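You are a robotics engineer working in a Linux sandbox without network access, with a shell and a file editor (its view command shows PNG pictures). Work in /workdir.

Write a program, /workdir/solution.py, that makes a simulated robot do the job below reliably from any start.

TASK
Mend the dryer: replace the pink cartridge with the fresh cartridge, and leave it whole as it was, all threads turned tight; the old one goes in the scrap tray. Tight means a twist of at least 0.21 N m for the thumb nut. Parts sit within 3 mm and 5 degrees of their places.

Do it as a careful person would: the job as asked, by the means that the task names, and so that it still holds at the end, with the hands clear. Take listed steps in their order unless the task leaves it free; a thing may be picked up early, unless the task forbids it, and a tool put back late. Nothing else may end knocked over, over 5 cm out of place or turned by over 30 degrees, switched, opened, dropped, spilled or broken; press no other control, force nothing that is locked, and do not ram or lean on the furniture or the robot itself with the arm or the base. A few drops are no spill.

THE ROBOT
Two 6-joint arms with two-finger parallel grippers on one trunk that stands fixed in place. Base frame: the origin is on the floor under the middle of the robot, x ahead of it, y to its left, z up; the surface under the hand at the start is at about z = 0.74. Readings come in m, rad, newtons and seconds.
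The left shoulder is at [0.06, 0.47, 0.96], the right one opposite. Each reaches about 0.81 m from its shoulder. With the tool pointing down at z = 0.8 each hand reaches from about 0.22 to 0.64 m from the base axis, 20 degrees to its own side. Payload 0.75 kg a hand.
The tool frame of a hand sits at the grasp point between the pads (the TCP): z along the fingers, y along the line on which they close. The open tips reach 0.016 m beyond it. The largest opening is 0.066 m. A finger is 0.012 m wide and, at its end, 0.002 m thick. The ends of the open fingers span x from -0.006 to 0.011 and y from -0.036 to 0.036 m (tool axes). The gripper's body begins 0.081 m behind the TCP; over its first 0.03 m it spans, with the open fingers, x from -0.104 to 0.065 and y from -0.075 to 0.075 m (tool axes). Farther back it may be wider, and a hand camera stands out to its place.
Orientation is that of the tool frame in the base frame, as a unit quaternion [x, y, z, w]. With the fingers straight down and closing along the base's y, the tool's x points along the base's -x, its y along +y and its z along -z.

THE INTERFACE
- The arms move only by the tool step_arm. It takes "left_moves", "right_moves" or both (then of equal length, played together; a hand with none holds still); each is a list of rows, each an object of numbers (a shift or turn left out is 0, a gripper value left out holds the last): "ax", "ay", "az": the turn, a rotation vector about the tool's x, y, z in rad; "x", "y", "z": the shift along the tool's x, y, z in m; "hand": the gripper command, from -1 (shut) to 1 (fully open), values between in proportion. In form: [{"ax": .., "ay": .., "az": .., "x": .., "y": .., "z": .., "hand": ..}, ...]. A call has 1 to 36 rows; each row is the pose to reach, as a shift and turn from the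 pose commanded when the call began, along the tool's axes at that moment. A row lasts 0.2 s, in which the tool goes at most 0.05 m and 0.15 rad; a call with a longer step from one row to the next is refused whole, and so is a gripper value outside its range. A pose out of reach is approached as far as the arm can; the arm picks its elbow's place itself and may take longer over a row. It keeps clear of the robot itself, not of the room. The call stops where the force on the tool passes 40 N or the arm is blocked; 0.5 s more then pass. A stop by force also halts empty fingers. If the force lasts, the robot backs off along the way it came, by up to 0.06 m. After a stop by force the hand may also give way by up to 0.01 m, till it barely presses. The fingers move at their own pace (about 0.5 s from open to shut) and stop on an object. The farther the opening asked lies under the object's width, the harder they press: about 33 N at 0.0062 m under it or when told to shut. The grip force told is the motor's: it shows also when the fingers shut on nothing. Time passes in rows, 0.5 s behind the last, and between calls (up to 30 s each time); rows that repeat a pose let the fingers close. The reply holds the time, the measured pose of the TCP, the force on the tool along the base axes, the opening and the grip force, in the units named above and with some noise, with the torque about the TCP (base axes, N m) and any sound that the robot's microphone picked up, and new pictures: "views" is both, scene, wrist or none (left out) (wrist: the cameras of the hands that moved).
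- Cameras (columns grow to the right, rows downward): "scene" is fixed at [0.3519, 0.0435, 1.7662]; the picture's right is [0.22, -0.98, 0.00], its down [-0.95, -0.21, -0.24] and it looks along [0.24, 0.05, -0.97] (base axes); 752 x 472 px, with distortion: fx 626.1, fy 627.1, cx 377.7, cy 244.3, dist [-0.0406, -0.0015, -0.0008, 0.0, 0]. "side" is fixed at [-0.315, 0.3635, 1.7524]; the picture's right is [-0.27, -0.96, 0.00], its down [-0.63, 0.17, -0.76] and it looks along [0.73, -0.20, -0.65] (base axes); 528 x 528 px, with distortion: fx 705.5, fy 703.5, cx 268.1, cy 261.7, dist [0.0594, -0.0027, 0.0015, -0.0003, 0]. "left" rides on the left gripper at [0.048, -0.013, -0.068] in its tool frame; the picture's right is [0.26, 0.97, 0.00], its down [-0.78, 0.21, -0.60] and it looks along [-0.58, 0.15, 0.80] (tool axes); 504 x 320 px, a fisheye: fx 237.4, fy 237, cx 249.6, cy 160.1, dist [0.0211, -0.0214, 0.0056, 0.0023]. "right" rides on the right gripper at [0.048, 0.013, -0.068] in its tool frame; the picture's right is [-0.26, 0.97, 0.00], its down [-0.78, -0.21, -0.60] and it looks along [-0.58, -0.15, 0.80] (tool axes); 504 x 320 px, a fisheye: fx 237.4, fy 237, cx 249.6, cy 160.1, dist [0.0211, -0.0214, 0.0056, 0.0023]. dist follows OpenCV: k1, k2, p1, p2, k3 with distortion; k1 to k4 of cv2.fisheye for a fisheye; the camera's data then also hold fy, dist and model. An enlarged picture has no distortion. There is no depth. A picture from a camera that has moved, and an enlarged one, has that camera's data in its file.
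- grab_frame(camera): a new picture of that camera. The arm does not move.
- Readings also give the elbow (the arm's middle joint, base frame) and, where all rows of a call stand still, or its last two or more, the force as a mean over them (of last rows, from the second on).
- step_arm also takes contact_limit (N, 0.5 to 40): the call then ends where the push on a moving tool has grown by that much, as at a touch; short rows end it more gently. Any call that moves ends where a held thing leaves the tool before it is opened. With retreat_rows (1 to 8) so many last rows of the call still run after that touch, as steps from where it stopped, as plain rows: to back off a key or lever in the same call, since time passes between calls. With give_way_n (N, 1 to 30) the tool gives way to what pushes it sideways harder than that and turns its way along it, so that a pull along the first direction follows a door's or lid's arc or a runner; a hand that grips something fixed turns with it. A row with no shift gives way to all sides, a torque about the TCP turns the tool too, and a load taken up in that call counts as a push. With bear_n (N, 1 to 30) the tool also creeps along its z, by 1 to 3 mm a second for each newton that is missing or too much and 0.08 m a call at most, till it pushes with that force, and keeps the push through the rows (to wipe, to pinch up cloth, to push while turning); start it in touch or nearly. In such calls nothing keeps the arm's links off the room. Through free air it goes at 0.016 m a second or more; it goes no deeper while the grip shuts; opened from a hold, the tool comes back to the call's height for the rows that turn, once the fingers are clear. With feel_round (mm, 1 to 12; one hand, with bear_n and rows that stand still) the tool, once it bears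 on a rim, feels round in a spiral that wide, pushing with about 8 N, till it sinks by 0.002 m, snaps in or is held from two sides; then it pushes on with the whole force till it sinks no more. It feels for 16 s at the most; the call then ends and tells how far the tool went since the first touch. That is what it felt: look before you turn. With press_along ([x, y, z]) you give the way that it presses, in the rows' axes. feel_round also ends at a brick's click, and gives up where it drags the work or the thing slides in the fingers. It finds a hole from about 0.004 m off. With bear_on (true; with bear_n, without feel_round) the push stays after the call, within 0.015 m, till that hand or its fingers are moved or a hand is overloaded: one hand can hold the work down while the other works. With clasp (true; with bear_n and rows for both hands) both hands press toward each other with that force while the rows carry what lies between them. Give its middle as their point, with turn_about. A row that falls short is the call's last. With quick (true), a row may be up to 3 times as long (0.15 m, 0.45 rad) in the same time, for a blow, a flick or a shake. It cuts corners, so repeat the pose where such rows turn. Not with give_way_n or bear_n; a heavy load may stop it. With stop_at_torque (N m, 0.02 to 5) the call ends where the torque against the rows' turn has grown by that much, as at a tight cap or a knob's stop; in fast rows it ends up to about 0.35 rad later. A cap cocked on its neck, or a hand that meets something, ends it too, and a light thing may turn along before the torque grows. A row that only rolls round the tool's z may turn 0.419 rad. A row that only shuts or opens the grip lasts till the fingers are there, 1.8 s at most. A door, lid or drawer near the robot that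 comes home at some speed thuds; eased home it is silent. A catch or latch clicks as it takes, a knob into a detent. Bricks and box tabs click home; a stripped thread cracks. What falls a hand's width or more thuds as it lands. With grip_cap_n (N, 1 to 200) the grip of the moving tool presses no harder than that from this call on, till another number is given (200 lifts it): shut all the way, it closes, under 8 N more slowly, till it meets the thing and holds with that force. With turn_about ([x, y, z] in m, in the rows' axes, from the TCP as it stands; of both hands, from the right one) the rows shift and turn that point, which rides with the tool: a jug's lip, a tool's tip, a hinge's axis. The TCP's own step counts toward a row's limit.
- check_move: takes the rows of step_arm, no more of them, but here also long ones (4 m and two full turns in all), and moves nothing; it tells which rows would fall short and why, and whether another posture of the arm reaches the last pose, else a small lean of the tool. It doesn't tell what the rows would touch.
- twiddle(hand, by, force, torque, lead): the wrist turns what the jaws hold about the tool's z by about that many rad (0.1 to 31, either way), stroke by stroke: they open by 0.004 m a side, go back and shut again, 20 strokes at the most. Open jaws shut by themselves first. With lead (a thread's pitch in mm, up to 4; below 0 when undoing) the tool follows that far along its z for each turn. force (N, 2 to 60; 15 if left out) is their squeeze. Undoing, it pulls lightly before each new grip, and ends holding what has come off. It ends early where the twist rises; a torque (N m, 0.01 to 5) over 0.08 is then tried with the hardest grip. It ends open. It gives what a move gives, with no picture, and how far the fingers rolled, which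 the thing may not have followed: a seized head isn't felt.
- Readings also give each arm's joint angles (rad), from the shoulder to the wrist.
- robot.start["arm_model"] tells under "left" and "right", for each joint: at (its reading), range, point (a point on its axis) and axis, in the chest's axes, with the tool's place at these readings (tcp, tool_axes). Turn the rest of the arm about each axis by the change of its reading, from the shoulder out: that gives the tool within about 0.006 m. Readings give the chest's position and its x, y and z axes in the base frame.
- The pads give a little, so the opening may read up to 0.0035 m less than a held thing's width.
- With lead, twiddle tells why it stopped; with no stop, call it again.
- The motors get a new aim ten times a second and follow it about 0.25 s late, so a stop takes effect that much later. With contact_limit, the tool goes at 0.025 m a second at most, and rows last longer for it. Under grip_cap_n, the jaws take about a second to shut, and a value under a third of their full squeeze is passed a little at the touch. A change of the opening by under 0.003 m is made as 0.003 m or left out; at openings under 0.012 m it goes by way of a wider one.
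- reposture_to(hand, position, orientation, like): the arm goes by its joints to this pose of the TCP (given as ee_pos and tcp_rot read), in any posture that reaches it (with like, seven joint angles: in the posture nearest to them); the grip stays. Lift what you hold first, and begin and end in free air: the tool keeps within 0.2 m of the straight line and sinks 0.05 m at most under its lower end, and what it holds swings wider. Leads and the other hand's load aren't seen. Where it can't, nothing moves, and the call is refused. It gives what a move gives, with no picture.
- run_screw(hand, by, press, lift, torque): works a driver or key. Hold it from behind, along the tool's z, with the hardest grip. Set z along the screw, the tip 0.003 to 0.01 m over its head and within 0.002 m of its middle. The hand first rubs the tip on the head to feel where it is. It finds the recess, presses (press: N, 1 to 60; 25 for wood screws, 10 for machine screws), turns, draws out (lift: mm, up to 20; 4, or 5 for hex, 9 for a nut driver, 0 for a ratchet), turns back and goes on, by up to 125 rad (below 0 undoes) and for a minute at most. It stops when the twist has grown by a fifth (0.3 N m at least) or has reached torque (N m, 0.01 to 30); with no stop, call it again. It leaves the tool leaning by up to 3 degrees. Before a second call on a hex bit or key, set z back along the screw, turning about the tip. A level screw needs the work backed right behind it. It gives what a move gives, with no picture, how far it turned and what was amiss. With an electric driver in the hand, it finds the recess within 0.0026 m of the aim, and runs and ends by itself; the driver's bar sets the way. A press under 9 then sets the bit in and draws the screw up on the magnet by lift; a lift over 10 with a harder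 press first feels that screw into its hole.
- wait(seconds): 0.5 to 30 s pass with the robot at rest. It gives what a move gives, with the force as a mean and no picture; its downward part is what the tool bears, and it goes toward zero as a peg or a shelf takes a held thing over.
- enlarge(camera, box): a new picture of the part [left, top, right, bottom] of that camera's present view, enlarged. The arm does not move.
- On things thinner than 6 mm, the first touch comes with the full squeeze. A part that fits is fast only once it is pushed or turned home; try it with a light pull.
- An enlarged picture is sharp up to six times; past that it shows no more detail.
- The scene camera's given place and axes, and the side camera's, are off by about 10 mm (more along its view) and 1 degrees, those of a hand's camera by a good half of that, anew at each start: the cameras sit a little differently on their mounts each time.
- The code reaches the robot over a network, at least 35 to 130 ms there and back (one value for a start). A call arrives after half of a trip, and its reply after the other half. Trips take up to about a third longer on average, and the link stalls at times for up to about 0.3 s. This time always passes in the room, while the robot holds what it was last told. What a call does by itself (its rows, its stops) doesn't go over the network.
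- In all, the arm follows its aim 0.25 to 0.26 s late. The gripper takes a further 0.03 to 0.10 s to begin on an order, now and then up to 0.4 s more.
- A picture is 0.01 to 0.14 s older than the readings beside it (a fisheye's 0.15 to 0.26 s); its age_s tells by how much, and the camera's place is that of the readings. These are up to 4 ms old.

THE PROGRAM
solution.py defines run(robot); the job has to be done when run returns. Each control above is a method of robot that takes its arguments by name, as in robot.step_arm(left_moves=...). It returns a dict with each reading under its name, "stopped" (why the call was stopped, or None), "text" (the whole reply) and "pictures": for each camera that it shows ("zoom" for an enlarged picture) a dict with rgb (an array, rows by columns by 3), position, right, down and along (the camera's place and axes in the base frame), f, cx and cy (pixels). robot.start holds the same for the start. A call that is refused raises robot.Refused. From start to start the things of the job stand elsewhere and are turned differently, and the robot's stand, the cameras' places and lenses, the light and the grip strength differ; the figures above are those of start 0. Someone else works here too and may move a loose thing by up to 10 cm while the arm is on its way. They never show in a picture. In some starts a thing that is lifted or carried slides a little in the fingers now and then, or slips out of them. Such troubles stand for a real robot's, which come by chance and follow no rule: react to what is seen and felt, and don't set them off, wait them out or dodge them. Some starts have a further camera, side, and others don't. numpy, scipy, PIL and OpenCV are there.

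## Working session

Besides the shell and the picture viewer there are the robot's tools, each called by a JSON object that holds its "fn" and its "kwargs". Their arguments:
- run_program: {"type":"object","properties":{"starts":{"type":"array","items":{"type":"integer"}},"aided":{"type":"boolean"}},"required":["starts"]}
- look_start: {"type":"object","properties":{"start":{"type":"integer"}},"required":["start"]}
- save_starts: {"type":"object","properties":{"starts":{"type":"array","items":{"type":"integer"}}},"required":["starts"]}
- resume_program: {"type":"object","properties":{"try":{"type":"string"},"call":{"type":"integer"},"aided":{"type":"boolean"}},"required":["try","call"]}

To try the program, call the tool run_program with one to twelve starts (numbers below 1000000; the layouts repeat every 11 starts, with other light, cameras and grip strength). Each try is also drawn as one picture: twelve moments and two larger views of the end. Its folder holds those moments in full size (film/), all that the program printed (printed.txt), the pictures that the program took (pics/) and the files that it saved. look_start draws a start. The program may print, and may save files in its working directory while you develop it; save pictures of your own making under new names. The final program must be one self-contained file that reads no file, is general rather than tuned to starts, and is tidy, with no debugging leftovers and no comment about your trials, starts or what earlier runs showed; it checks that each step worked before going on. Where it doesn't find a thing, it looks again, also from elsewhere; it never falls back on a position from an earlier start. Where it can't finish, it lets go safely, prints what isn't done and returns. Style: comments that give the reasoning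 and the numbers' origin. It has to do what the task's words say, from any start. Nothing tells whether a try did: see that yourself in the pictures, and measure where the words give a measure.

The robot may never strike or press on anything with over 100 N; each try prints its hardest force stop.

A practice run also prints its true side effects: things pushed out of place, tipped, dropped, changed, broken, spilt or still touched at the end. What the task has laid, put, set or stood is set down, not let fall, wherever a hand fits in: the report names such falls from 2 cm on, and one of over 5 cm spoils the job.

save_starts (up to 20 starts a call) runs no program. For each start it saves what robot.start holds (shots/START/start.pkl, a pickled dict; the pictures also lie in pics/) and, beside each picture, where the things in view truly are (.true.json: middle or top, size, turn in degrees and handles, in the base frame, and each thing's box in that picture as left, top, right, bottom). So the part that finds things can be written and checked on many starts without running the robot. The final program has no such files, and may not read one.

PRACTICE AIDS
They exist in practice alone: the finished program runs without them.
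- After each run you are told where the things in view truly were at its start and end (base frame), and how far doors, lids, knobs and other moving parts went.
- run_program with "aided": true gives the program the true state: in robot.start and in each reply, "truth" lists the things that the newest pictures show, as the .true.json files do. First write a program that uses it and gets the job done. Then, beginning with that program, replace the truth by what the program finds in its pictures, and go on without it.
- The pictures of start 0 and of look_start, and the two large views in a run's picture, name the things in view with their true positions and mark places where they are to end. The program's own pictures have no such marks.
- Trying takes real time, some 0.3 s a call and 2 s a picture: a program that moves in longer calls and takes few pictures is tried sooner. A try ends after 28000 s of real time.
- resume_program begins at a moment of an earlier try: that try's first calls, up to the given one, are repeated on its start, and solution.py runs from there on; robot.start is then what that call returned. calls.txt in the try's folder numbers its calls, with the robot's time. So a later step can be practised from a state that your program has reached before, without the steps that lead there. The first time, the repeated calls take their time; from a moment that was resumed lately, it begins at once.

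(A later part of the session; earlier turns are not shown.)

```bash
cd /workdir && sed -n 290,560p src/g_job.py; cat dev/foot.py; cat dev/mk.sh
```

```text
        if not posture:
            raise Trouble(f"the {part.name} sits too crooked in the fingers for its place")
        self.travel(hand, moved(posture.tool, UP * self.lift(part, place)))
        if place.kind == "tray" and self.tray_has_moved():
            raise Trouble("the tray has been moved")
        before = posture.tool @ hand.hold
        self.sight_hold(hand, hand.look())
        tool = carried(posture.tool, posture.tool @ hand.hold, before)
        hand.line(moved(tool, UP * self.lift(part, place)))
        if not self.lower(hand, moved(tool, UP * 0.012), 0.006):
            raise Trouble(f"something is in the way of the {part.name}")
        if self.lower(hand, moved(tool, -UP * 0.02), 0.0025):
            raise Trouble(f"nothing bears the {part.name}")
        self.let_go(hand)
        if place.kind == "fallen":
            part.lost = True
        else:
            part.pose, part.doubt = standing(np.r_[part.pose[:2, 3], place.pose[2, 3]]), SEEN_CLOSE
            self.sight_part(hand, part)

    # ---- onto the rod

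    def over_rod(self, hand, tool, height):
        """The tool pose, turned as little as may be, that holds the part upright on the rod's axis."""
        return carried(tool, tool @ hand.hold, moved(self.dryer, UP * height))

    def on_dryer(self, pose):
        """How far off the rod's axis a part's foot is, and how high."""
        foot = pose[:3, 3] - self.dryer[:3, 3]
        return norm(foot[:2]), foot[2]

    def sight_both(self, hand):
        """The pose of the held part, from a look at it and at the dryer."""
        view = hand.look()
        if not (self.sight_hold(hand, view) and self.sight_dryer(hand, view)):
            raise Trouble(f"the {hand.part.name} and the dryer are not to be seen together")
        return hand.pose @ hand.hold

    def line_up(self, hand, tool, shift):
        """Brings the part's foot just over the rod, looking until the camera has nothing more to correct."""
        for _ in range(4):
            tool = self.over_rod(hand, tool, ROD_TOP + 0.004)
            hand.line(moved(tool, shift))
            hand.settle(moved(tool, shift), hand.hold[:3, 3], 0.0004)
            if self.on_dryer(moved(self.sight_both(hand), -shift))[0] < 0.0006:
                break
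        return tool

    def thread_on(self, hand):
        """Gets the part's hole over the rod's tip.  Each miss is followed by an aim 1 mm to another side."""
        part = hand.part
        posture = self.posture(hand, part, hand.hold, self.seat(part))
        if not posture:
            raise Trouble(f"the {part.name} sits too crooked in the fingers for the rod")
        # From beside the rod the camera sees the rod's tip, which the part hides later.
        tool = self.over_rod(hand, posture.tool, self.OVER_ROD)
        self.travel(hand, moved(tool, tool[:3, :2] @ (-0.005, -0.045 * np.sign(hand.eye[1, 3]))))
        self.sight_both(hand)
        for attempt in range(7):
            hand.line(self.over_rod(hand, tool, self.OVER_ROD))
            if part is self.nut:
                hand.check_hold(self.wind_to(hand, self.ROLL))
                tool = hand.pose
            shift = 0.001 * (attempt > 0) * np.array([np.cos(attempt * 2.1), np.sin(attempt * 2.1), 0])
            tool = self.line_up(hand, tool, shift)
            if self.lower(hand, moved(self.over_rod(hand, tool, ROD_TOP - 0.011), shift), 0.002):
                if part is self.nut:
                    raise Trouble("the nut passes the rod by")
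                return tool
            if part is self.nut and self.on_tip(self.sight_both(hand)):
                return tool
        raise Trouble(f"the {part.name} does not go onto the rod")

    def on_tip(self, nut):
        """The nut slides 4.4 mm down the rod before the thread takes it."""
        aside, height = self.on_dryer(nut)
        return aside < 0.0015 and height < ROD_TOP - 0.0025

    def mount(self, hand):
        part = hand.part
        tool = self.thread_on(hand)
        if part is not self.nut:
            self.slide_home(hand, tool)
        elif norm(hand.hold[:2, 3]) < 0.0012:  # off the wrist's axis, it is turned only after a new grip
            hand.check_hold(self.wind_to(hand, -self.ROLL, 0.25))
        self.let_go(hand)
        part.on_rod, part.doubt = True, ON_THE_ROD
        part.pose = carried(part.pose, part.pose, moved(self.dryer, UP * self.on_dryer(part.pose)[1]))

    def slide_home(self, hand, tool):
        """Lowers the part onto its seat; where it hangs on a rim, it is tried 1.2 mm to another side."""
        part = hand.part
        for attempt in range(5):
            shift = 0.0012 * (attempt > 0) * np.array([np.cos(attempt * 1.6), np.sin(attempt * 1.6), 0])
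            home = moved(self.over_rod(hand, tool, part.seat), shift)
            if attempt:
                hand.line(moved(home, UP * (hand.pose[2, 3] - home[2, 3] + 0.004)))
            if self.lower(hand, moved(home, UP * 0.011), 0.008):
                hand.settle(moved(home, UP * 0.011), hand.hold[:3, 3])
                self.lower(hand, moved(home, -UP * 0.008), 0.002)
            self.sight_hold(hand, hand.look())
            if self.on_dryer(hand.pose @ hand.hold)[1] < part.seat + 0.0025:
                return
        if self.on_dryer(hand.pose @ hand.hold)[1] > part.seat + 0.012:
            raise Trouble(f"the {part.name} sticks on the rod")

    def secure(self, part):
        """Checks a part on the rod against the task's 3 mm and 5 degrees, and tightens the nut."""
        grip = next(self.grips(part, self.place_of(part), True), None)
        if not grip or self.approach(part, grip) is None:
            return False
        if part is self.nut:
            return self.on_tip(part.pose) and self.tighten(grip.hand)
        aside, height = self.on_dryer(part.pose)
        return aside < 0.003 and abs(height - part.seat) < 0.003 and angle_between(part.pose[:3, 2], UP) < 0.07

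    # ---- the thread

    def wind_to(self, hand, roll, stride=0.4, **options):
        return hand.roll(hand.joints[5] - roll, stride, **options)

    def centre_on_nut(self, hand, height):
        """Sets the open hand upright on the rod's axis, with the nut's foot at this height."""
        tool = frame(swing(hand.pose[:3, 2], -UP) @ hand.pose[:3, :3])
        hand.settle(moved(tool, self.dryer[:3, 3] + UP * (height + nominal_hold(self.nut, 0)[2, 3])))
        self.nut.pose = moved(self.dryer, UP * height)

    def comes_away(self, hand):
        """Pulls with 7 mm of the arm's spring.  On the thread the nut gives 0.4 mm at most."""
        start = hand.pose
        hand.line(moved(start, UP * 0.007))
        if hand.pose[2, 3] - start[2, 3] > 0.002:
            return True
        hand.relax()
        return False

    def unscrew(self, hand):
        height = self.on_dryer(self.nut.pose)[1]
        for _ in range(14):  # it takes six turns, or seven strokes
            hand.open(self.nut.width + 0.012)
            hand.check_hold(self.wind_to(hand, -self.ROLL))
            self.centre_on_nut(hand, height)
            self.pinch(hand, self.nut)
            hand.check_hold(self.wind_to(hand, self.ROLL))
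            if self.comes_away(hand):
                return
            height = min(height + self.PITCH * self.ROLL / np.pi, ROD_TOP - 0.002)
        raise Trouble("the nut does not come off")

    def regrip_nut(self, hand):
        """Winds the open hand back for a new stroke.  Tells the wrist's friction, read as it ran free."""
        hand.open(self.nut.width + 0.012)
        hand.check_hold(self.wind_to(hand, self.ROLL))
        friction = abs(hand.torque[2])
        self.sight_part(hand, self.nut)
        self.centre_on_nut(hand, self.on_dryer(self.nut.pose)[1])
        self.pinch(hand, self.nut)
        return friction

    def tighten(self, hand):
        """Runs the nut down until the twist rises, then on in small steps; tells whether it is tight
        on its seat.  The seat gives 0.3 N m a radian.  Near 0.4 N m the fingers ride over the nut's
        corners; then they take a new grip."""
        frictions, best = [], 0.0
        for stroke in range(12):
            frictions.append(self.regrip_nut(hand))
            above = self.on_dryer(self.nut.pose)[1] - self.nut.seat
            if above > 0.005:  # not yet a turn on the thread
                if stroke > 3:
                    break
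                self.lower(hand, moved(hand.pose, -UP * 0.01), 0.002)
            stopped = self.wind_to(hand, -self.ROLL, 0.25, stop_at_torque=0.2)
            hand.relax()
            if stopped and above < 0.0025:
                break
        for _ in range(5 if stopped and above < 0.0025 else 0):
            frictions.append(self.regrip_nut(hand))
            twists, gap = [0.0], hand.gap
            while best < self.TIGHT and len(twists) < 40 and hand.gap > gap - 0.0012 and twists[-1] > max(twists) - 0.1:
                hand.check_hold(hand.roll(0.07))
                twists.append(hand.torque[2] - np.median(frictions))
                best = max(best, np.mean(twists[-2:]))  # a single reading is 0.02 N m unsure
            if best >= self.TIGHT:
                break
        hand.open(self.opening(self.nut))
        hand.line(backed(hand.pose, self.standoff(self.nut)))
        self.twist = best
        return best > 0.27

    # ---- the whole

    def carry(self, leg):
        if leg.place.kind == "rod":
            self.mount(leg.grip.hand)
        else:
            self.set_down(leg.grip.hand, leg.place)

    def get_clear(self, hand, part):
        """After a mishap: stands down what the hand still carries, or opens it and takes it up."""
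        for _ in range(3):
            try:
                if hand.part and not part.on_rod:
                    held = hand.pose @ hand.hold
                    self.raise_part(hand, Place("rod" if self.on_dryer(held)[0] < 0.03 else "table", held))
                    self.carry(self.aside(part, [Grip(0, hand, 0, hand.hold, None)]))
                elif hand.pose[2, 3] < hand.chain.shoulder[2] + 0.07:
                    hand.open(max(hand.gap, self.opening(part)))
                    hand.line(moved(hand.pose, UP * 0.04))
                return
            except Trouble as trouble:
                print(f"While getting clear: {trouble}")
        if hand.part:
            self.lower(hand, moved(hand.pose, UP * (TABLE_Z - hand.pose[2, 3])), 0.004)
            self.let_go(hand)

    def bring(self, part, goal):
        """Gets a part onto the "table", into the "tray" or onto the "rod", whatever happens on the way."""
        for _ in range(14):
            if part.lost:
                self.search(part)
            try:
                if self.place_of(part).kind == goal and (goal != "rod" or self.secure(part)):
                    return
                leg = self.plan(part, goal)
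                if self.pick(part, leg.grip):
                    self.carry(leg)
            except Trouble as trouble:
                print(f"Trying again: {trouble}")
                for hand in self.hands:
                    self.get_clear(hand, part)
                part.lost, part.on_rod = True, False
        raise Trouble(f"the {part.name} would not go to the {goal}")

    def work(self):
        self.look_round()
        self.meet_dryer()
        for part in (self.nut, self.lid, self.jacket):
            self.bring(part, "table")
        self.bring(self.pink, "tray")
        for part in (self.fresh, self.jacket, self.lid, self.nut):
            self.bring(part, "rod")
        self.pink.lost = True  # a last look, since someone else works here too
        self.bring(self.pink, "tray")
        for hand in self.hands:
            self.hover(hand)


def run(robot):
    job = Job(robot)
    try:
        job.work()
    except Trouble as trouble:
        print("Not done:", trouble)


# ================= development only
import pickle, sys, time, os, traceback
np.set_printoptions(precision=2, suppress=True, linewidth=190)
class Rec:
    def __init__(s, robot):
        s.r = robot; s.start = robot.start; s.Refused = robot.Refused; s.n = 0; s.log = []; s.truth = {}; s.clock = 0
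        s._add('start', {}, robot.start)
    def _add(s, name, kw, rep):
        d = {k: v for k, v in rep.items() if k != 'pictures'}
        d['pictures'] = {c: {k: v for k, v in p.items() if k != 'rgb'} for c, p in rep.get('pictures', {}).items()}
        s.log.append(dict(n=s.n, name=name, kw=kw, rep=d, tag='')); s.clock = rep.get('clock', s.clock)
        if rep.get('stopped'): print('   [%d] STOP' % s.n, rep['stopped'])
        for k in rep:
            if 'sound' in k and rep[k]: print('   [%d] SOUND' % s.n, rep[k])
    def __getattr__(s, name):
        f = getattr(s.r, name)
        def g(**kw):
            s.n += 1; rep = f(**kw); s._add(name, kw, rep); return rep
        return g
REC = JOB = None
def _draw(view, shape, pose, blockers, label):
    if not hasattr(view, 'dbg'):
        view.dbg = np.ascontiguousarray((255 * (view.rgb / 255) ** .7).astype(np.uint8)); view.name = 'dbg/%03d.jpg' % REC.n; view.k = 0
        cv2.putText(view.dbg, str(REC.n), (440, 14), 0, .5, (255, 255, 0), 1)
    rim = outline(view, shape, pose, blockers)
    if len(rim.points):
        px = view.project(apply(pose, rim.points)); o, m = edges_across(view, px, rim, 4)
        for q, w in zip(px, (m * np.exp(-.5 * o ** 2)).max(1)):
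            cv2.circle(view.dbg, tuple(np.round(q * 8).astype(int)), 7, (0, 255, 0) if w > .3 else (255, 0, 0), -1, cv2.LINE_AA, 3)
    view.k += 1; cv2.putText(view.dbg, label, (4, 14 * view.k), 0, .45, (0, 0, 0), 1); cv2.imwrite(view.name, view.dbg[..., ::-1])
def _name(shape):
    for n, s in (('nut', NUT), ('lid', LID), ('jacket', JACKET), ('cart', CARTRIDGE), ('tray', TRAY)):
        if shape[0] is s[0]: return n
    return 'base' if shape is BASE else 'fingers' if len(shape) == 2 else 'dryer'
FITS = []
_match = match
def match(view, shape, expected, doubt, blockers=(), **k):
    f = _match(view, shape, expected, doubt, blockers, **k)
    if k.get('tries', 8):
        d = untwist(inv(expected) @ f.pose); d = np.r_[(f.pose - expected)[:3, 3] * 1000, np.degrees(angle_between(f.pose[:3, 2], expected[:3, 2]))]
        print('      [%d] fit %s %.2f' % (REC.n, _name(shape), f.score), d.round(1)); _draw(view, shape, f.pose, blockers, '%s %.2f' % (_name(shape), f.score))
        FITS.append(dict(n=REC.n, name=_name(shape), pose=f.pose, score=f.score, expected=expected, doubt=doubt, held=len(blockers) == 1, bl=[(p, [(q.points, q.opaque) for q in s]) for p, s in blockers]))
    return f
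_try = Job.try_pose; _best = {}
def try_pose(self, view, part, pose, on_rod):
    s, p = _try(self, view, part, pose, on_rod)
    if s > _best.get(REC.n, (-9,))[0]:
        _best[REC.n] = (s, p, view, part)
    return s, p
Job.try_pose = try_pose
def _flush(j, part):
    for n, (s, p, view, part) in _best.items():
        print('      [%d] spot %s %.2f' % (n, part.name, s), (part.middle(p) * 1e3).round(0), 'tilt %.0f' % np.degrees(angle_between(p[:3, 2], UP)))
        k, REC.n = REC.n, n; _draw(view, part.shape(p), inv(view.pose) @ p, [], '%s %.2f' % (part.name, s)); REC.n = k
    _best.clear()
    return '%s %s tilt %.0f %s' % (j.place_of(part).kind, (part.middle() * 1e3).round(0), np.degrees(angle_between(part.pose[:3, 2], UP)), 'LEANING' * (part.doubt is LEANING))
def _fmt(a):
    if isinstance(a, Hand): return a.side[0].upper()
    if isinstance(a, Part): return a.name.split()[0]
    if isinstance(a, Leg): return 'Leg(%.2f %s %s)' % (a.cost, _fmt(a.grip), _fmt(a.place))
    if isinstance(a, Grip): return '%s lean %.0f' % (a.hand.side, np.degrees(a.lean))
    if isinstance(a, Place): return a.kind + _fmt(a.pose)
    if isinstance(a, np.ndarray): return str((a[:3, 3] * 1000).round(1) if a.shape == (4, 4) else (a * 1000).round(1) if a.ndim == 1 else '')
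    if isinstance(a, float): return '%.4f' % a
    if isinstance(a, (list, View)): return ''
    return str(a)
def _wrap(cls, name, after=None, before=False):
    f = getattr(cls, name, None)
    if f is None: return
    def g(self, *a, **k):
        if before: print('[%d t%.0f] %s' % (REC.n, REC.clock, name), *map(_fmt, a), flush=True)
        t = time.process_time(); r = f(self, *a, **k)
        if after: print('    [%d] %s ->' % (REC.n, name), _fmt(r), after(self, *a), '(%.0fs)' % (time.process_time() - t) if time.process_time() - t > 3 else '', flush=True)
        return r
    setattr(cls, name, g)
def _foot(j, h, *a):
    if not h.part: return 'tcp', ((h.pose[:3, 3] - j.dryer[:3, 3]) * 1000).round(1).tolist()
    P = h.pose @ h.hold; return 'foot %s tilt %s' % (((P[:3, 3] - j.dryer[:3, 3]) * 1000).round(1), np.degrees(P[:2, 2]).round(1))
for n in ('bring', 'pick', 'set_down', 'mount', 'search', 'unscrew', 'tighten', 'get_clear'): _wrap(Job, n, before=True)
_wrap(Job, 'plan', lambda j, *a: ''); _wrap(Job, 'secure', lambda j, *a: ''); _wrap(Job, 'search', _flush); _wrap(Job, 'tighten', lambda j, *a: j.twist); _wrap(Job, 'tray_has_moved', lambda j: '')
_wrap(Job, 'sight_hold', lambda j, h, v: 'pinch %s tilt %s gap %.1f' % ((apply(h.hold, UP * h.part.grip) * 1000).round(1), np.degrees(h.hold[:2, 2]).round(1), h.gap * 1000))
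_wrap(Job, 'sight_part', lambda j, h, p, *a: '%s %s tilt %.1f err %s' % (_fmt(p), ((p.pose[:3, 3] - j.dryer[:3, 3]) * 1000).round(1), np.degrees(angle_between(p.pose[:3, 2], UP)), (h.error * [1e3, 1e3, 1e3, 57.3, 57.3, 57.3]).round(1)))
_wrap(Job, 'sight_dryer', lambda j, h, v: 'err %s' % (h.error * [1e3, 1e3, 1e3, 57.3, 57.3, 57.3]).round(2))
for n in ('lower', 'line_up', 'comes_away', 'sight_both'): _wrap(Job, n, _foot)
_run = run
def run(robot):
    global REC, JOB
    REC = Rec(robot); out = sys.stdout; sys.stdout = open('out.txt', 'w'); os.makedirs('dbg', exist_ok=True)
    init = Job.__init__
    def grab(self, r):
        global JOB
        JOB = self; init(self, r)
    Job.__init__ = grab
    bring = Job.bring
    def saving(self, part, goal):
        rs = self.robot; self.robot = self.left.robot = self.right.robot = None; sv = self.survey
        state = dict(parts=[(p.pose, p.on_rod, p.doubt) for p in self.parts], dryer=self.dryer, tray=self.tray, scene=self.scene, leaflet=[p.points for p in self.leaflet],
                     hands=[{k: getattr(h, k) for k in ('command', 'eye', 'eye_known', 'error', 'fixes')} for h in (self.left, self.right)], start=REC.start)
        self.robot = self.left.robot = self.right.robot = rs
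        pickle.dump(state, open('state_%d.pkl' % REC.n, 'wb'))
        if not os.path.exists('survey.pkl'): pickle.dump(dict(rgb=sv.view.rgb.astype(np.uint8), f=sv.view.f, cx=sv.view.centre[0], cy=sv.view.centre[1], position=sv.view.pose[:3, 3], right=sv.view.pose[:3, 0], down=sv.view.pose[:3, 1], along=sv.view.pose[:3, 2]), open('survey.pkl', 'wb'))
        return bring(self, part, goal)
    Job.bring = saving
    try: (globals().get('main') or _run)(REC)
    except Exception: print(traceback.format_exc()); raise
    finally:
        pickle.dump(REC.log, open('log.pkl', 'wb')); pickle.dump(FITS, open('fits.pkl', 'wb')); JOB and _best and _flush(JOB, JOB.nut); print('cpu %.0f' % time.process_time()); sys.stdout.flush(); sys.stdout = out
        print(''.join([l for l in open('out.txt') if not l.startswith((' ', '['))][-9:]))
def restore(robot, run, n):
    st = pickle.load(open('/workdir/runs/%s/state_%d.pkl' % (run, n), 'rb'))
    now = robot.step_arm(left_moves=[dict(x=0.)], right_moves=[dict(x=0.)])
    robot.start = st['start']; j = Job(robot)
    j.survey = Survey(View(pickle.load(open('/workdir/runs/%s/survey.pkl' % run, 'rb'))))
    for p, v in zip(j.parts, st['parts']): p.pose, p.on_rod = v[:2]; p.doubt = ON_THE_ROD if p.on_rod else SEEN_FROM_AFAR
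    j.dryer, j.tray, j.leaflet = st['dryer'], st['tray'], [Piece(p * 1000) for p in st['leaflet']]
    j.scene = j.survey.view.pose
    if 'offset' in st:
        j.scene = j.survey.view.pose = moved(j.scene, st['offset'] * (1, 1, 0)); j.survey = Survey(j.survey.view)
        if j.dryer[0, 1] < 0: j.dryer = j.dryer @ standing(np.zeros(3), np.pi)
    for h, d in zip((j.left, j.right), st['hands']): h.__dict__.update(d); h.take_readings(now)
    return j
#!/bin/sh
# mk.sh [extra.py]: development build;  mk.sh final: the clean program
cd /workdir; if [ "$1" = final ]; then cat src/[a-z]_*.py > solution.py; else cat src/[a-z]_*.py dev/foot.py ${1:+dev/$1} > solution.py; fi; python3 -m py_compile solution.py
```

```bash
cd /workdir && ls runs | tail -12 && cat dev/o.py dev/m.py dev/ed.py && python3 dev/o.py 021_start5 440 700
```

```text
020_start0
020_start1
020_start2
020_start4
020_start5
020_start6
021_start0
021_start1
021_start2
021_start4
021_start5
021_start6
import sys,re
run,a,b=sys.argv[1],int(sys.argv[2]),int(sys.argv[3]); n=0; fit=''
for l in open('/workdir/runs/%s/out.txt'%run):
    m=re.search(r'\[(\d+)[\] ]',l)
    if m: n=int(m.group(1))
    if not a<=n<=b: continue
    l=re.sub(r' +',' ',l.strip()).replace('[ ','[').replace(' ]',']').replace(' -> None','').replace(' -> True','+').replace(' -> False','-')
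    m=re.match(r'\[\d+\] fit (\w+) (\S+)',l)
    if m and len(sys.argv)<5: fit+=' '+m.group(2); continue
    if 'sight_dryer+' in l and len(sys.argv)<5: continue
    print(l[:170]+(' {%s}'%fit.strip() if fit else '')); fit=''
from tools import *
import sys
ims=[cv2.imread('/workdir/runs/%s/dbg/%03d.jpg'%(sys.argv[1],int(n)))[...,::-1] for n in sys.argv[2:]]
tile(ims,min(3,len(ims)) if len(ims)!=4 else 2)
def sub(p,a,b):
    p='/workdir/src/'+p if '/' not in p else p
    s=open(p).read(); assert s.count(a)==1,(p,a,s.count(a)); open(p,'w').write(s.replace(a,b))
def between(p,a,b,new):
    """replace from the start of a up to (not including) b"""
    p='/workdir/src/'+p if '/' not in p else p
    s=open(p).read(); assert s.count(a)==1,(p,a,s.count(a)); i=s.index(a); j=s.index(b,i+1) if b else len(s); open(p,'w').write(s[:i]+new+s[j:])
[440] sight_hold+ pinch [3.4 0. 13.3] tilt [-5. 0.2] gap 54.5 {0.47}
[440] sight_both -> [557.5 228. 889.8] foot [0.1 -0.4 149.8] tilt [0.2 0.1] {0.70}
[440] line_up -> [559.4 227.4 971.6] foot [0.1 -0.4 149.8] tilt [0.2 0.1] (3s)
[450] lower+ foot [0.2 0.3 133.8] tilt [0. -0.1]
[460] lower+ foot [-2. 0.5 34.3] tilt [0.3 -0.1]
[475] lower- foot [1.2 -0.5 24.] tilt [-0.3 0.1]
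[477] sight_hold+ pinch [3.3 0.3 13.7] tilt [-5.1 -0.4] gap 54.5 {0.48}
[483] sight_part jacket [2.1 2.4 24.4] tilt 2.3 err [-0. -1.3 0.3 -2.4 -0.4 0.3] {0.64 0.35}
[483] secure-
[483] plan -> Leg(0.21 left lean 5 rod[557.5 228.4 764.])
[483 t666] pick jacket left lean 5
[486] sight_part jacket [6.5 0.8 23.2] tilt 3.7 err [2.2 -1.1 1.3 -1.7 1. 0.6] {0.17 0.48 0.30}
[491] sight_part jacket [7.5 -0.2 24.2] tilt 5.0 err [1.1 -0.4 0.7 -1.7 0.5 0.8] {0.55 0.38}
[500] sight_hold+ pinch [5.9 -0.1 13.7] tilt [-10.3 2.1] gap 54.8 {0.39}
[503] sight_hold+ pinch [5.9 -0. 13.5] tilt [-10.3 1.7] gap 54.8 {0.42}
[503 t694] mount L
[506] sight_hold+ pinch [5.8 0.1 13.4] tilt [-9.9 1.7] gap 54.8 {0.43}
[506] sight_both -> [583.5 268.2 902.6] foot [26. 39.8 162.6] tilt [-0.1 -0.1] {0.60}
[517] sight_hold+ pinch [5.9 -0.1 13.7] tilt [-10.3 2.] gap 54.8 {0.43}
[517] sight_both -> [555.5 227.5 888.3] foot [-2. -0.8 148.3] tilt [0.7 0.1] {0.63}
[527] sight_hold+ pinch [5.8 -0.2 13.8] tilt [-10.3 2.] gap 54.8 {0.44}
[527] sight_both -> [558.9 228.3 891.] foot [1.5 -0.1 151.] tilt [-0.3 0.1] {0.63}
[530] sight_hold+ pinch [5.9 -0.2 13.8] tilt [-10.3 2.] gap 54.8 {0.43}
[530] sight_both -> [558. 228.7 891.2] foot [0.6 0.4 151.2] tilt [-0.1 -0.1] {0.65}
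[536] sight_hold+ pinch [5.8 -0.2 13.8] tilt [-10.3 2.] gap 54.8 {0.44}
[536] sight_both -> [557. 228.3 889.8] foot [-0.5 -0.1 149.8] tilt [0.2 0.2] {0.66}
[536] line_up -> [560.3 226.6 972.6] foot [-0.5 -0.1 149.8] tilt [0.2 0.2] (4s)
[541] lower+ foot [-0.1 1.3 134.1] tilt [0.2 -0.2]
[551] lower+ foot [-1.3 0.5 34.2] tilt [0.4 -0.1]
[567] lower- foot [1.3 -2.6 23.7] tilt [-0.3 0.4]
[569] sight_hold+ pinch [4.9 -0.5 14.8] tilt [-9. 1.5] gap 54.0 {0.37}
[575] sight_part jacket [-0.1 0.4 24.] tilt 0.0 err [-0.3 -1.3 0.2 -2.3 -0.5 0.2] {0.64 0.44}
[575] secure+
[575 t773] bring lid rod
[575] plan -> Leg(0.16 left lean 5 rod[557.5 228.4 848.])
[575 t773] pick lid left lean 5
[579] sight_part lid [-155.1 49.9 0.] tilt 0.0 err [0.4 -1.5 0.3 -1.8 -0.5 0.1] {0.40}
[583] sight_part lid [-155.2 49.6 -0.] tilt 0.1 err [0.4 -1.3 0.4 -1.6 -0.5 0.1] {0.45}
[587] sight_hold+ pinch [2.7 0.1 13.1] tilt [-5.1 0.6] gap 25.4 {0.43}
[587 t789] mount L
[588] STOP stopped in row 5 (left hand): the held thing left the tool; the commanded pose is now the measured one
Trying again: the lid slipped out
[588 t792] get_clear L lid
[590 t795] get_clear R lid
[590 t795] search lid
[593] spot lid 0.12 [565. 234. 831.] tilt 4
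[594] spot lid 0.46 [375. 216. 754.] tilt 1
[595] spot lid 0.08 [504. 360. 752.] tilt 136
[596] spot lid 0.16 [587. 232. 757.] tilt 136
[597] spot lid 0.39 [493. 10. 755.] tilt 133
[598] spot lid 0.00 [704. 170. 760.] tilt 136
[599] spot lid 0.13 [363. 841. 757.] tilt 131
[600] spot lid 0.18 [459. -507. 775.] tilt 131
[601] spot lid 0.15 [361. -556. 765.] tilt 141
[601] search table [375. 216. 754.] tilt 0 (30s)
[601] plan -> Leg(0.07 left lean 0 rod[557.5 228.4 848.])
[601 t800] pick lid left lean 0
[605] sight_part lid [-182.3 -13.4 0.1] tilt 0.1 err [0.4 -1.5 -0.4 -2. 0.4 0.1] {0.43}
[611] sight_part lid [-182.3 -13.6 0.] tilt 0.1 err [0.2 -1.2 -0. -1.7 -0.4 0.1] {0.40}
[622] sight_hold+ pinch [3.1 0.1 13.7] tilt [-0. 0.6] gap 27.0 {0.44}
[622 t857] mount L
[625] sight_hold+ pinch [3.2 0.1 13.7] tilt [0. 0.6] gap 27.0 {0.49}
[625] sight_both -> [574.6 264.4 892.4] foot [17.1 36. 152.3] tilt [0.8 0.1] {0.59}
[636] sight_hold+ pinch [3.2 0.1 13.7] tilt [0. 0.6] gap 27.0 {0.49}
[636] sight_both -> [556.1 228. 889.5] foot [-1.4 -0.3 149.5] tilt [0.3 0.] {0.70}
[646] sight_hold+ pinch [3.2 0.1 13.7] tilt [0.1 0.6] gap 27.0 {0.50}
[646] sight_both -> [557.7 227.8 892.5] foot [0.2 -0.6 152.5] tilt [-0.3 0.3] {0.71}
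[652] sight_hold+ pinch [3.2 0.1 13.7] tilt [0. 0.6] gap 27.0 {0.50}
[652] sight_both -> [557.5 228.5 889.9] foot [0. 0.2 149.9] tilt [-0.4 0.1] {0.71}
[652] line_up -> [560.2 226.8 923.7] foot [0. 0.2 149.9] tilt [-0.4 0.1]
[657] lower- foot [1.2 -0.5 145.1] tilt [-0.3 0.2]
[668] sight_hold+ pinch [3.2 0.1 13.7] tilt [0. 0.6] gap 27.0 {0.49}
[668] sight_both -> [555.2 229.8 893.7] foot [-2.3 1.4 153.7] tilt [0.3 -0.2] {0.70}
[678] sight_hold+ pinch [3.2 0.1 13.7] tilt [0. 0.6] gap 27.0 {0.50}
[678] sight_both -> [556.1 229.3 890.7] foot [-1.3 1. 150.7] tilt [-0.1 -0.] {0.71}
[688] sight_hold+ pinch [3.2 0.1 13.7] tilt [-0. 0.6] gap 27.0 {0.49}
[688] sight_both -> [555.3 229.8 888.2] foot [-2.1 1.4 148.2] tilt [0.4 -0.2] {0.71}
[698] sight_hold+ pinch [3.2 0.1 13.8] tilt [0. 0.6] gap 26.7 {0.49}
[698] sight_both -> [557.8 229.4 888.6] foot [0.3 1. 148.6] tilt [-0.2 0.] {0.71}
[698] line_up -> [560.2 226.8 923.7] foot [0.3 1. 148.6] tilt [-0.2 0.] (4s)
```

```bash
cd /workdir/dev && python3 m.py 021_start5 477 483 486 491 500 575 && ls -la /workdir/pics/m.png
```

```text
-rw-r--r-- 1 agent agent 1420931 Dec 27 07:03 /workdir/pics/m.png
```

View /workdir/pics/m.png

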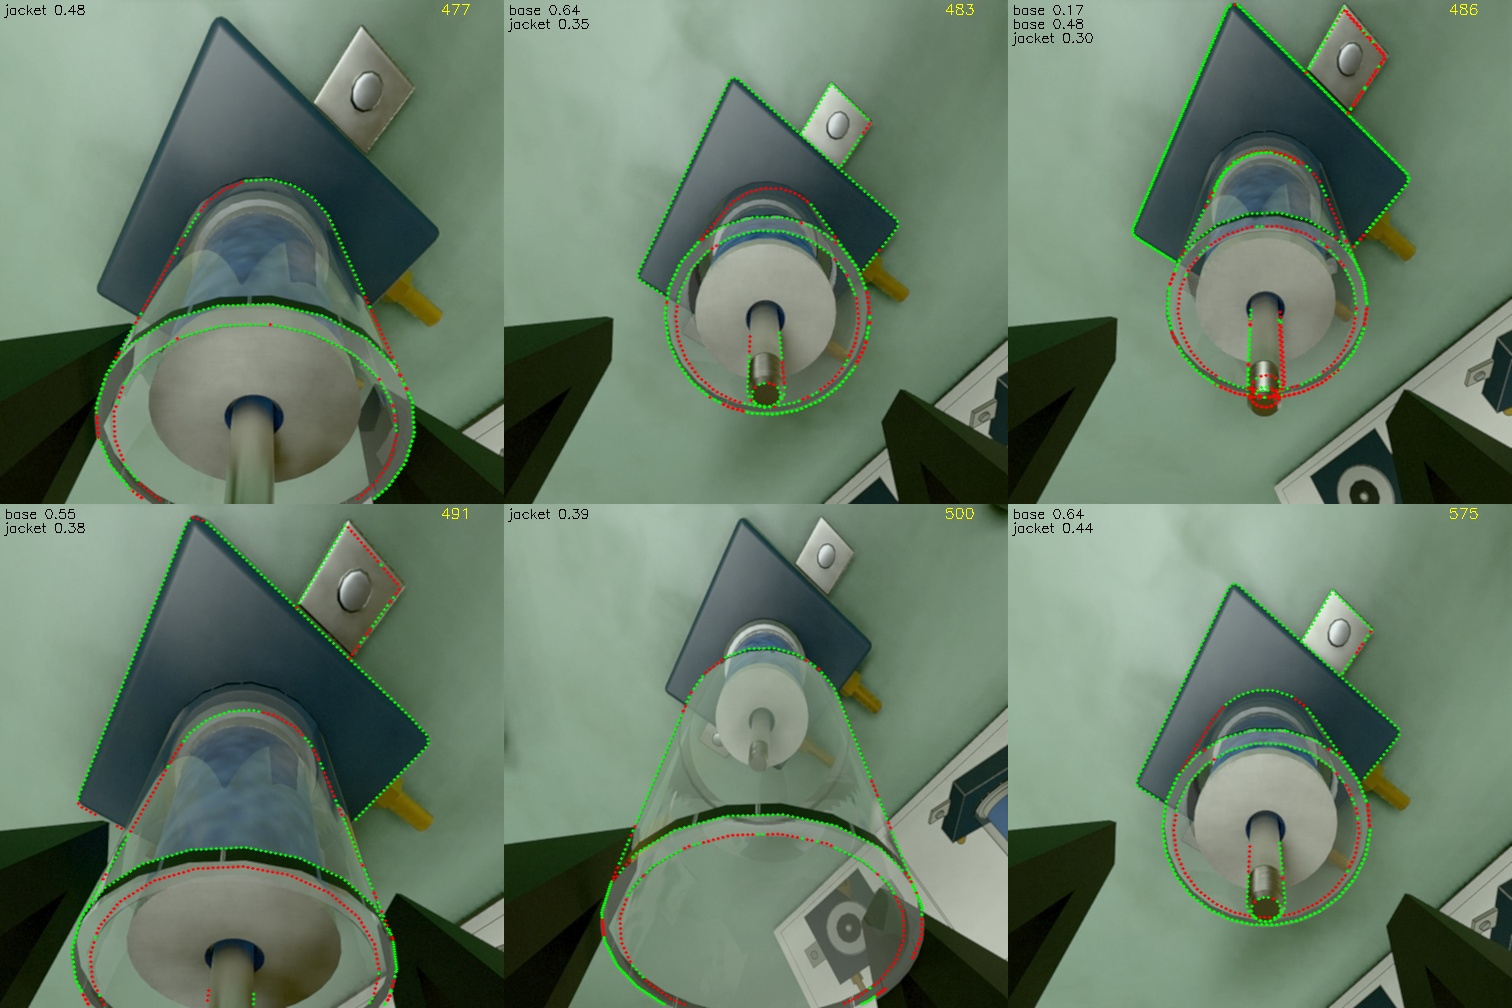

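```bash
cd /workdir && python3 dev/o.py 021_start5 478 492 v; echo; python3 dev/o.py 021_start6 195 260; echo; python3 dev/o.py 021_start2 421 620 | grep -v sight_hold
```

```text
[483] fit base 0.64 [0.3 -0.2 0.2 0.1]
[483] sight_dryer+ err [0.06 -1.02 0.33 -2.29 -0.55 0.27]
[483] fit jacket 0.35 [3.2 1.8 0.5 2.4]
[483] sight_part jacket [2.1 2.4 24.4] tilt 2.3 err [-0. -1.3 0.3 -2.4 -0.4 0.3]
[483] secure-
[483] plan -> Leg(0.21 left lean 5 rod[557.5 228.4 764.])
[483 t666] pick jacket left lean 5
[486] fit base 0.17 [-0.5 -5. -6.6 1.4]
[486] fit base 0.48 [-0.6 -5.4 -6.7 2.8]
[486] sight_dryer+ err [2.73 -1.17 1.24 -1.8 0.78 0.56]
[486] fit jacket 0.30 [-0.8 3. 4.8 2.4]
[486] sight_part jacket [6.5 0.8 23.2] tilt 3.7 err [2.2 -1.1 1.3 -1.7 1. 0.6]
[491] fit base 0.55 [-0.5 0.5 -0.2 0.7]
[491] sight_dryer+ err [0.86 -0.42 0.74 -1.79 0.26 0.75]
[491] fit jacket 0.38 [-0.9 1.6 0.2 1.7]
[491] sight_part jacket [7.5 -0.2 24.2] tilt 5.0 err [1.1 -0.4 0.7 -1.7 0.5 0.8]

[197] sight_part pink [-4.6 -157.5 0.] tilt 0.0 err [0.4 -3. -0.8 -0.1 0.7 -0.3] {0.55}
[202] sight_hold+ pinch [3. -0.1 12.7] tilt [-24.5 -0.1] gap 39.1 {0.60}
[202 t318] set_down L tray[503.9 -24.9 744.]
[204] tray_has_moved-
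[206] sight_hold+ pinch [3.3 -0.1 13.] tilt [-24.6 0.1] gap 38.4 {0.61}
[208] lower- foot [19.2 -324. 49.5] tilt [0. 0.5]
Trying again: something is in the way of the pink cartridge
[208 t326] get_clear L pink
[211] sight_hold+ pinch [3.3 -0.2 13.] tilt [-24.7 0.1] gap 38.4 {0.63}
[214] sight_hold+ pinch [3.4 -0.2 13.] tilt [-24.7 0.1] gap 38.4 {0.63}
[214 t331] set_down L table[480. 140. 740.]
[217] sight_hold+ pinch [3.4 -0.1 13.] tilt [-24.6 0.1] gap 38.4 {0.60}
[219] lower+ foot [-8.6 -155.8 8.6] tilt [0.6 -0.1]
[223] lower- foot [-6.7 -156.9 -1.] tilt [0.2 0.2]
[228] sight_part pink [-7.3 -156.2 -0.] tilt 0.0 err [0.8 -2. -0.3 0.1 0.8 -0.3] {0.59}
[228 t356] get_clear R pink
[228 t356] search pink
[232] spot pink cartridge -0.00 [484. 294. 805.] tilt 8
[233] spot pink cartridge 0.60 [478. 140. 782.] tilt 1
[233] search table [478. 141. 778.] tilt 0
[233] plan -> Leg(1.12 left lean 25 tray[504. -24.8 744.])
[233 t366] pick pink left lean 25
[237] sight_part pink [-8. -156.5 0.] tilt 0.0 err [0.4 -2.9 -1. -0.1 0.7 -0.3] {0.61}
[245] sight_part pink [-8.3 -156.5 0.] tilt 0.0 err [0.6 -2.9 -1. -0.1 0.7 -0.3] {0.57}
[250] sight_hold+ pinch [3.1 -0.1 13.1] tilt [-24.2 0.1] gap 38.0 {0.60}
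[250 t393] set_down L tray[504. -24.8 744.]
[252] tray_has_moved-
[254] sight_hold+ pinch [3.3 -0.1 13.1] tilt [-24.4 0.2] gap 38.0 {0.62}
[260] lower+ foot [13.8 -319.3 8.6] tilt [0.8 -0.8]

[421] sight_part jacket [0.3 -0. 23.] tilt 0.5 err [4.1 0.7 -2.4 2. 2.1 -0.2] {0.74 0.21 0.46}
[421] secure+
[421 t584] bring lid rod
[421] plan -> Leg(0.02 left lean 0 rod[556.2 231.7 848.])
[421 t584] pick lid left lean 0
[425] sight_part lid [-52.9 148.3 -0.] tilt 0.0 err [2.2 0.7 -1.6 1.7 -1.9 -0.3] {0.38}
[432] sight_part lid [-52.8 148.6 -0.2] tilt 0.0 err [2.1 0.4 -1.4 1.8 -2. -0.3] {0.46}
[436 t602] mount L
[439] sight_both -> [577. 269.8 895.2] foot [20.7 38.1 155.1] tilt [0.4 -0.1] {0.68}
[449] sight_both -> [556. 231.1 890.3] foot [-0.3 -0.6 150.3] tilt [-0.3 0.1] {0.80}
[459] sight_both -> [556.8 231.5 888.] foot [0.5 -0.2 148.] tilt [0. -0.1] {0.80}
[459] line_up -> [559.3 230.2 923.2] foot [0.5 -0.2 148.] tilt [0. -0.1]
[467] lower- foot [0.3 -0.2 136.2] tilt [0.1 -0.1]
[478] sight_both -> [555.9 233. 890.5] foot [-0.3 1.4 150.5] tilt [-0.1 -0.] {0.80}
[478] line_up -> [559.4 230.2 923.2] foot [-0.3 1.4 150.5] tilt [-0.1 -0.]
[489] lower- foot [-0.2 0. 136.1] tilt [0. 0.]
[500] sight_both -> [555.1 231.9 888.1] foot [-1.1 0.2 148.1] tilt [0.1 -0.3] {0.80}
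[510] sight_both -> [555.2 231.6 889.8] foot [-1.1 -0. 149.7] tilt [0.2 -0.1] {0.81}
[520] sight_both -> [556.5 230.8 891.5] foot [0.3 -0.9 151.5] tilt [-0.4 0.] {0.80}
[530] sight_both -> [555.9 231.9 891.] foot [-0.3 0.3 150.9] tilt [0.2 0.1] {0.80}
[530] line_up -> [559.4 230.3 923.2] foot [-0.3 0.3 150.9] tilt [0.2 0.1] (4s)
[534] lower- foot [2. -1.8 145.7] tilt [-0.7 0.1]
[545] sight_both -> [557.8 231.8 890.6] foot [1.6 0.1 150.6] tilt [-0.3 0.] {0.80}
[555] sight_both -> [555.7 232.2 889.3] foot [-0.5 0.5 149.3] tilt [0.2 -0.] {0.80}
[565] sight_both -> [555.1 231.9 885.9] foot [-1.2 0.2 145.9] tilt [0.8 -0.3] {0.81}
[575] sight_both -> [556.2 231.9 891.5] foot [-0.1 0.3 151.5] tilt [-0.1 -0.4] {0.80}
[575] line_up -> [559.4 230.3 923.2] foot [-0.1 0.3 151.5] tilt [-0.1 -0.4] (4s)
[585] lower+ foot [0.2 -1.1 134.8] tilt [0.2 0.1]
[586] lower- foot [-0. -1.1 131.7] tilt [-0.4 0.2]
[591] lower+ foot [-0.3 -0.5 119.4] tilt [0.1 0.]
[606] lower- foot [-0.1 -0.4 107.4] tilt [-0.2 0.1]
[614] sight_part lid [-0. -0.2 108.6] tilt 0.7 err [1.1 0.1 -2.4 2.1 -2.5 0.1] {0.75 0.54}
[614] secure+
[614 t779] bring nut rod
[614] plan -> Leg(0.12 left lean 0 rod[556.2 231.7 875.5])
[614 t779] pick nut left lean 0
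[618] sight_part nut [-153.6 7. -0.] tilt 0.0 err [1.9 -0.2 -1.2 2. -2.7 -0.1] {0.59}
```

```bash
cd /workdir/dev && cat jl.py; cat lib.py | head -40
```

```text
from lib import *
def jointlog(run, side='left', start=None):
    log = loadlog('/workdir/runs/'+run); st = start or log[0]['rep']; C = Chain(st, side)
    def rd(r):
        P = frame(Rotation.from_quat(r[side+'_tcp_rot']).as_matrix(), r[side+'_ee_pos'])
        return P, C.solve(P, np.array(r[side+'_joint angles'])[C.used])
    cmd, q = rd(log[0]['rep']); qc = q.copy(); out=[]
    for e in log[1:]:
        r=e['rep']
        if e['name']!='step_arm': continue
        rows=e['kw'].get(side+'_moves')
        if not rows: continue
        base=cmd; path=[qc]
        for row in rows:
            cmd = base@twist(np.array([row.get(k,0) for k in Hand.ROW])); qc=C.solve(cmd,qc); path.append(qc)
        P,q2=rd(r)
        out.append(dict(n=e['n'],path=np.array(path),q0=q,q=q2,P=P,cmd=cmd,rep=r,rows=rows,stopped=r['stopped']))
        q=q2
        if r['stopped']: cmd,qc=P,q.copy()
    return C,out
if __name__=='__main__':
    np.set_printoptions(precision=1,suppress=True,linewidth=200)
    C,out=jointlog(sys.argv[1]); a,b=int(sys.argv[2]),int(sys.argv[3])
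    f=lambda v:' '.join('%6.1f'%x for x in v)
    for o in out:
        if a<=o['n']<=b: print('%3d %2d'%(o['n'],len(o['rows'])),'dq',f((o['q']-o['q0'])*1e3),'| lag',f((o['path'][-1]-o['q'])*1e3),'| F',f(o['rep']['left_ft_force']))
    print(np.round(o['q'],2))
import sys, glob, time
from tools import *
for f in sorted(glob.glob('/workdir/src/[a-g]_*.py')): exec(compile(open(f).read(), f, 'exec'))
def draw(view, shape, pose, blockers=(), img=None, z=1.0, gamma=0.7):
    if img is None: img = cv2.resize((255*(view.rgb/255)**gamma).astype(np.uint8), None, fx=z, fy=z, interpolation=cv2.INTER_CUBIC)
    rim = outline(view, shape, pose, blockers)
    if not len(rim.points): return img
    px = view.project(apply(pose, rim.points)); o, m = edges_across(view, px, rim, 4)
    s = (m*np.exp(-.5*o**2)).max(1)
    for q, w in zip(px, s):
        cv2.circle(img, tuple(np.round(((q+.5)*z-.5)*8).astype(int)), 8, (0,255,0) if w>.3 else (255,0,0), -1, cv2.LINE_AA, 3)
    return img
```

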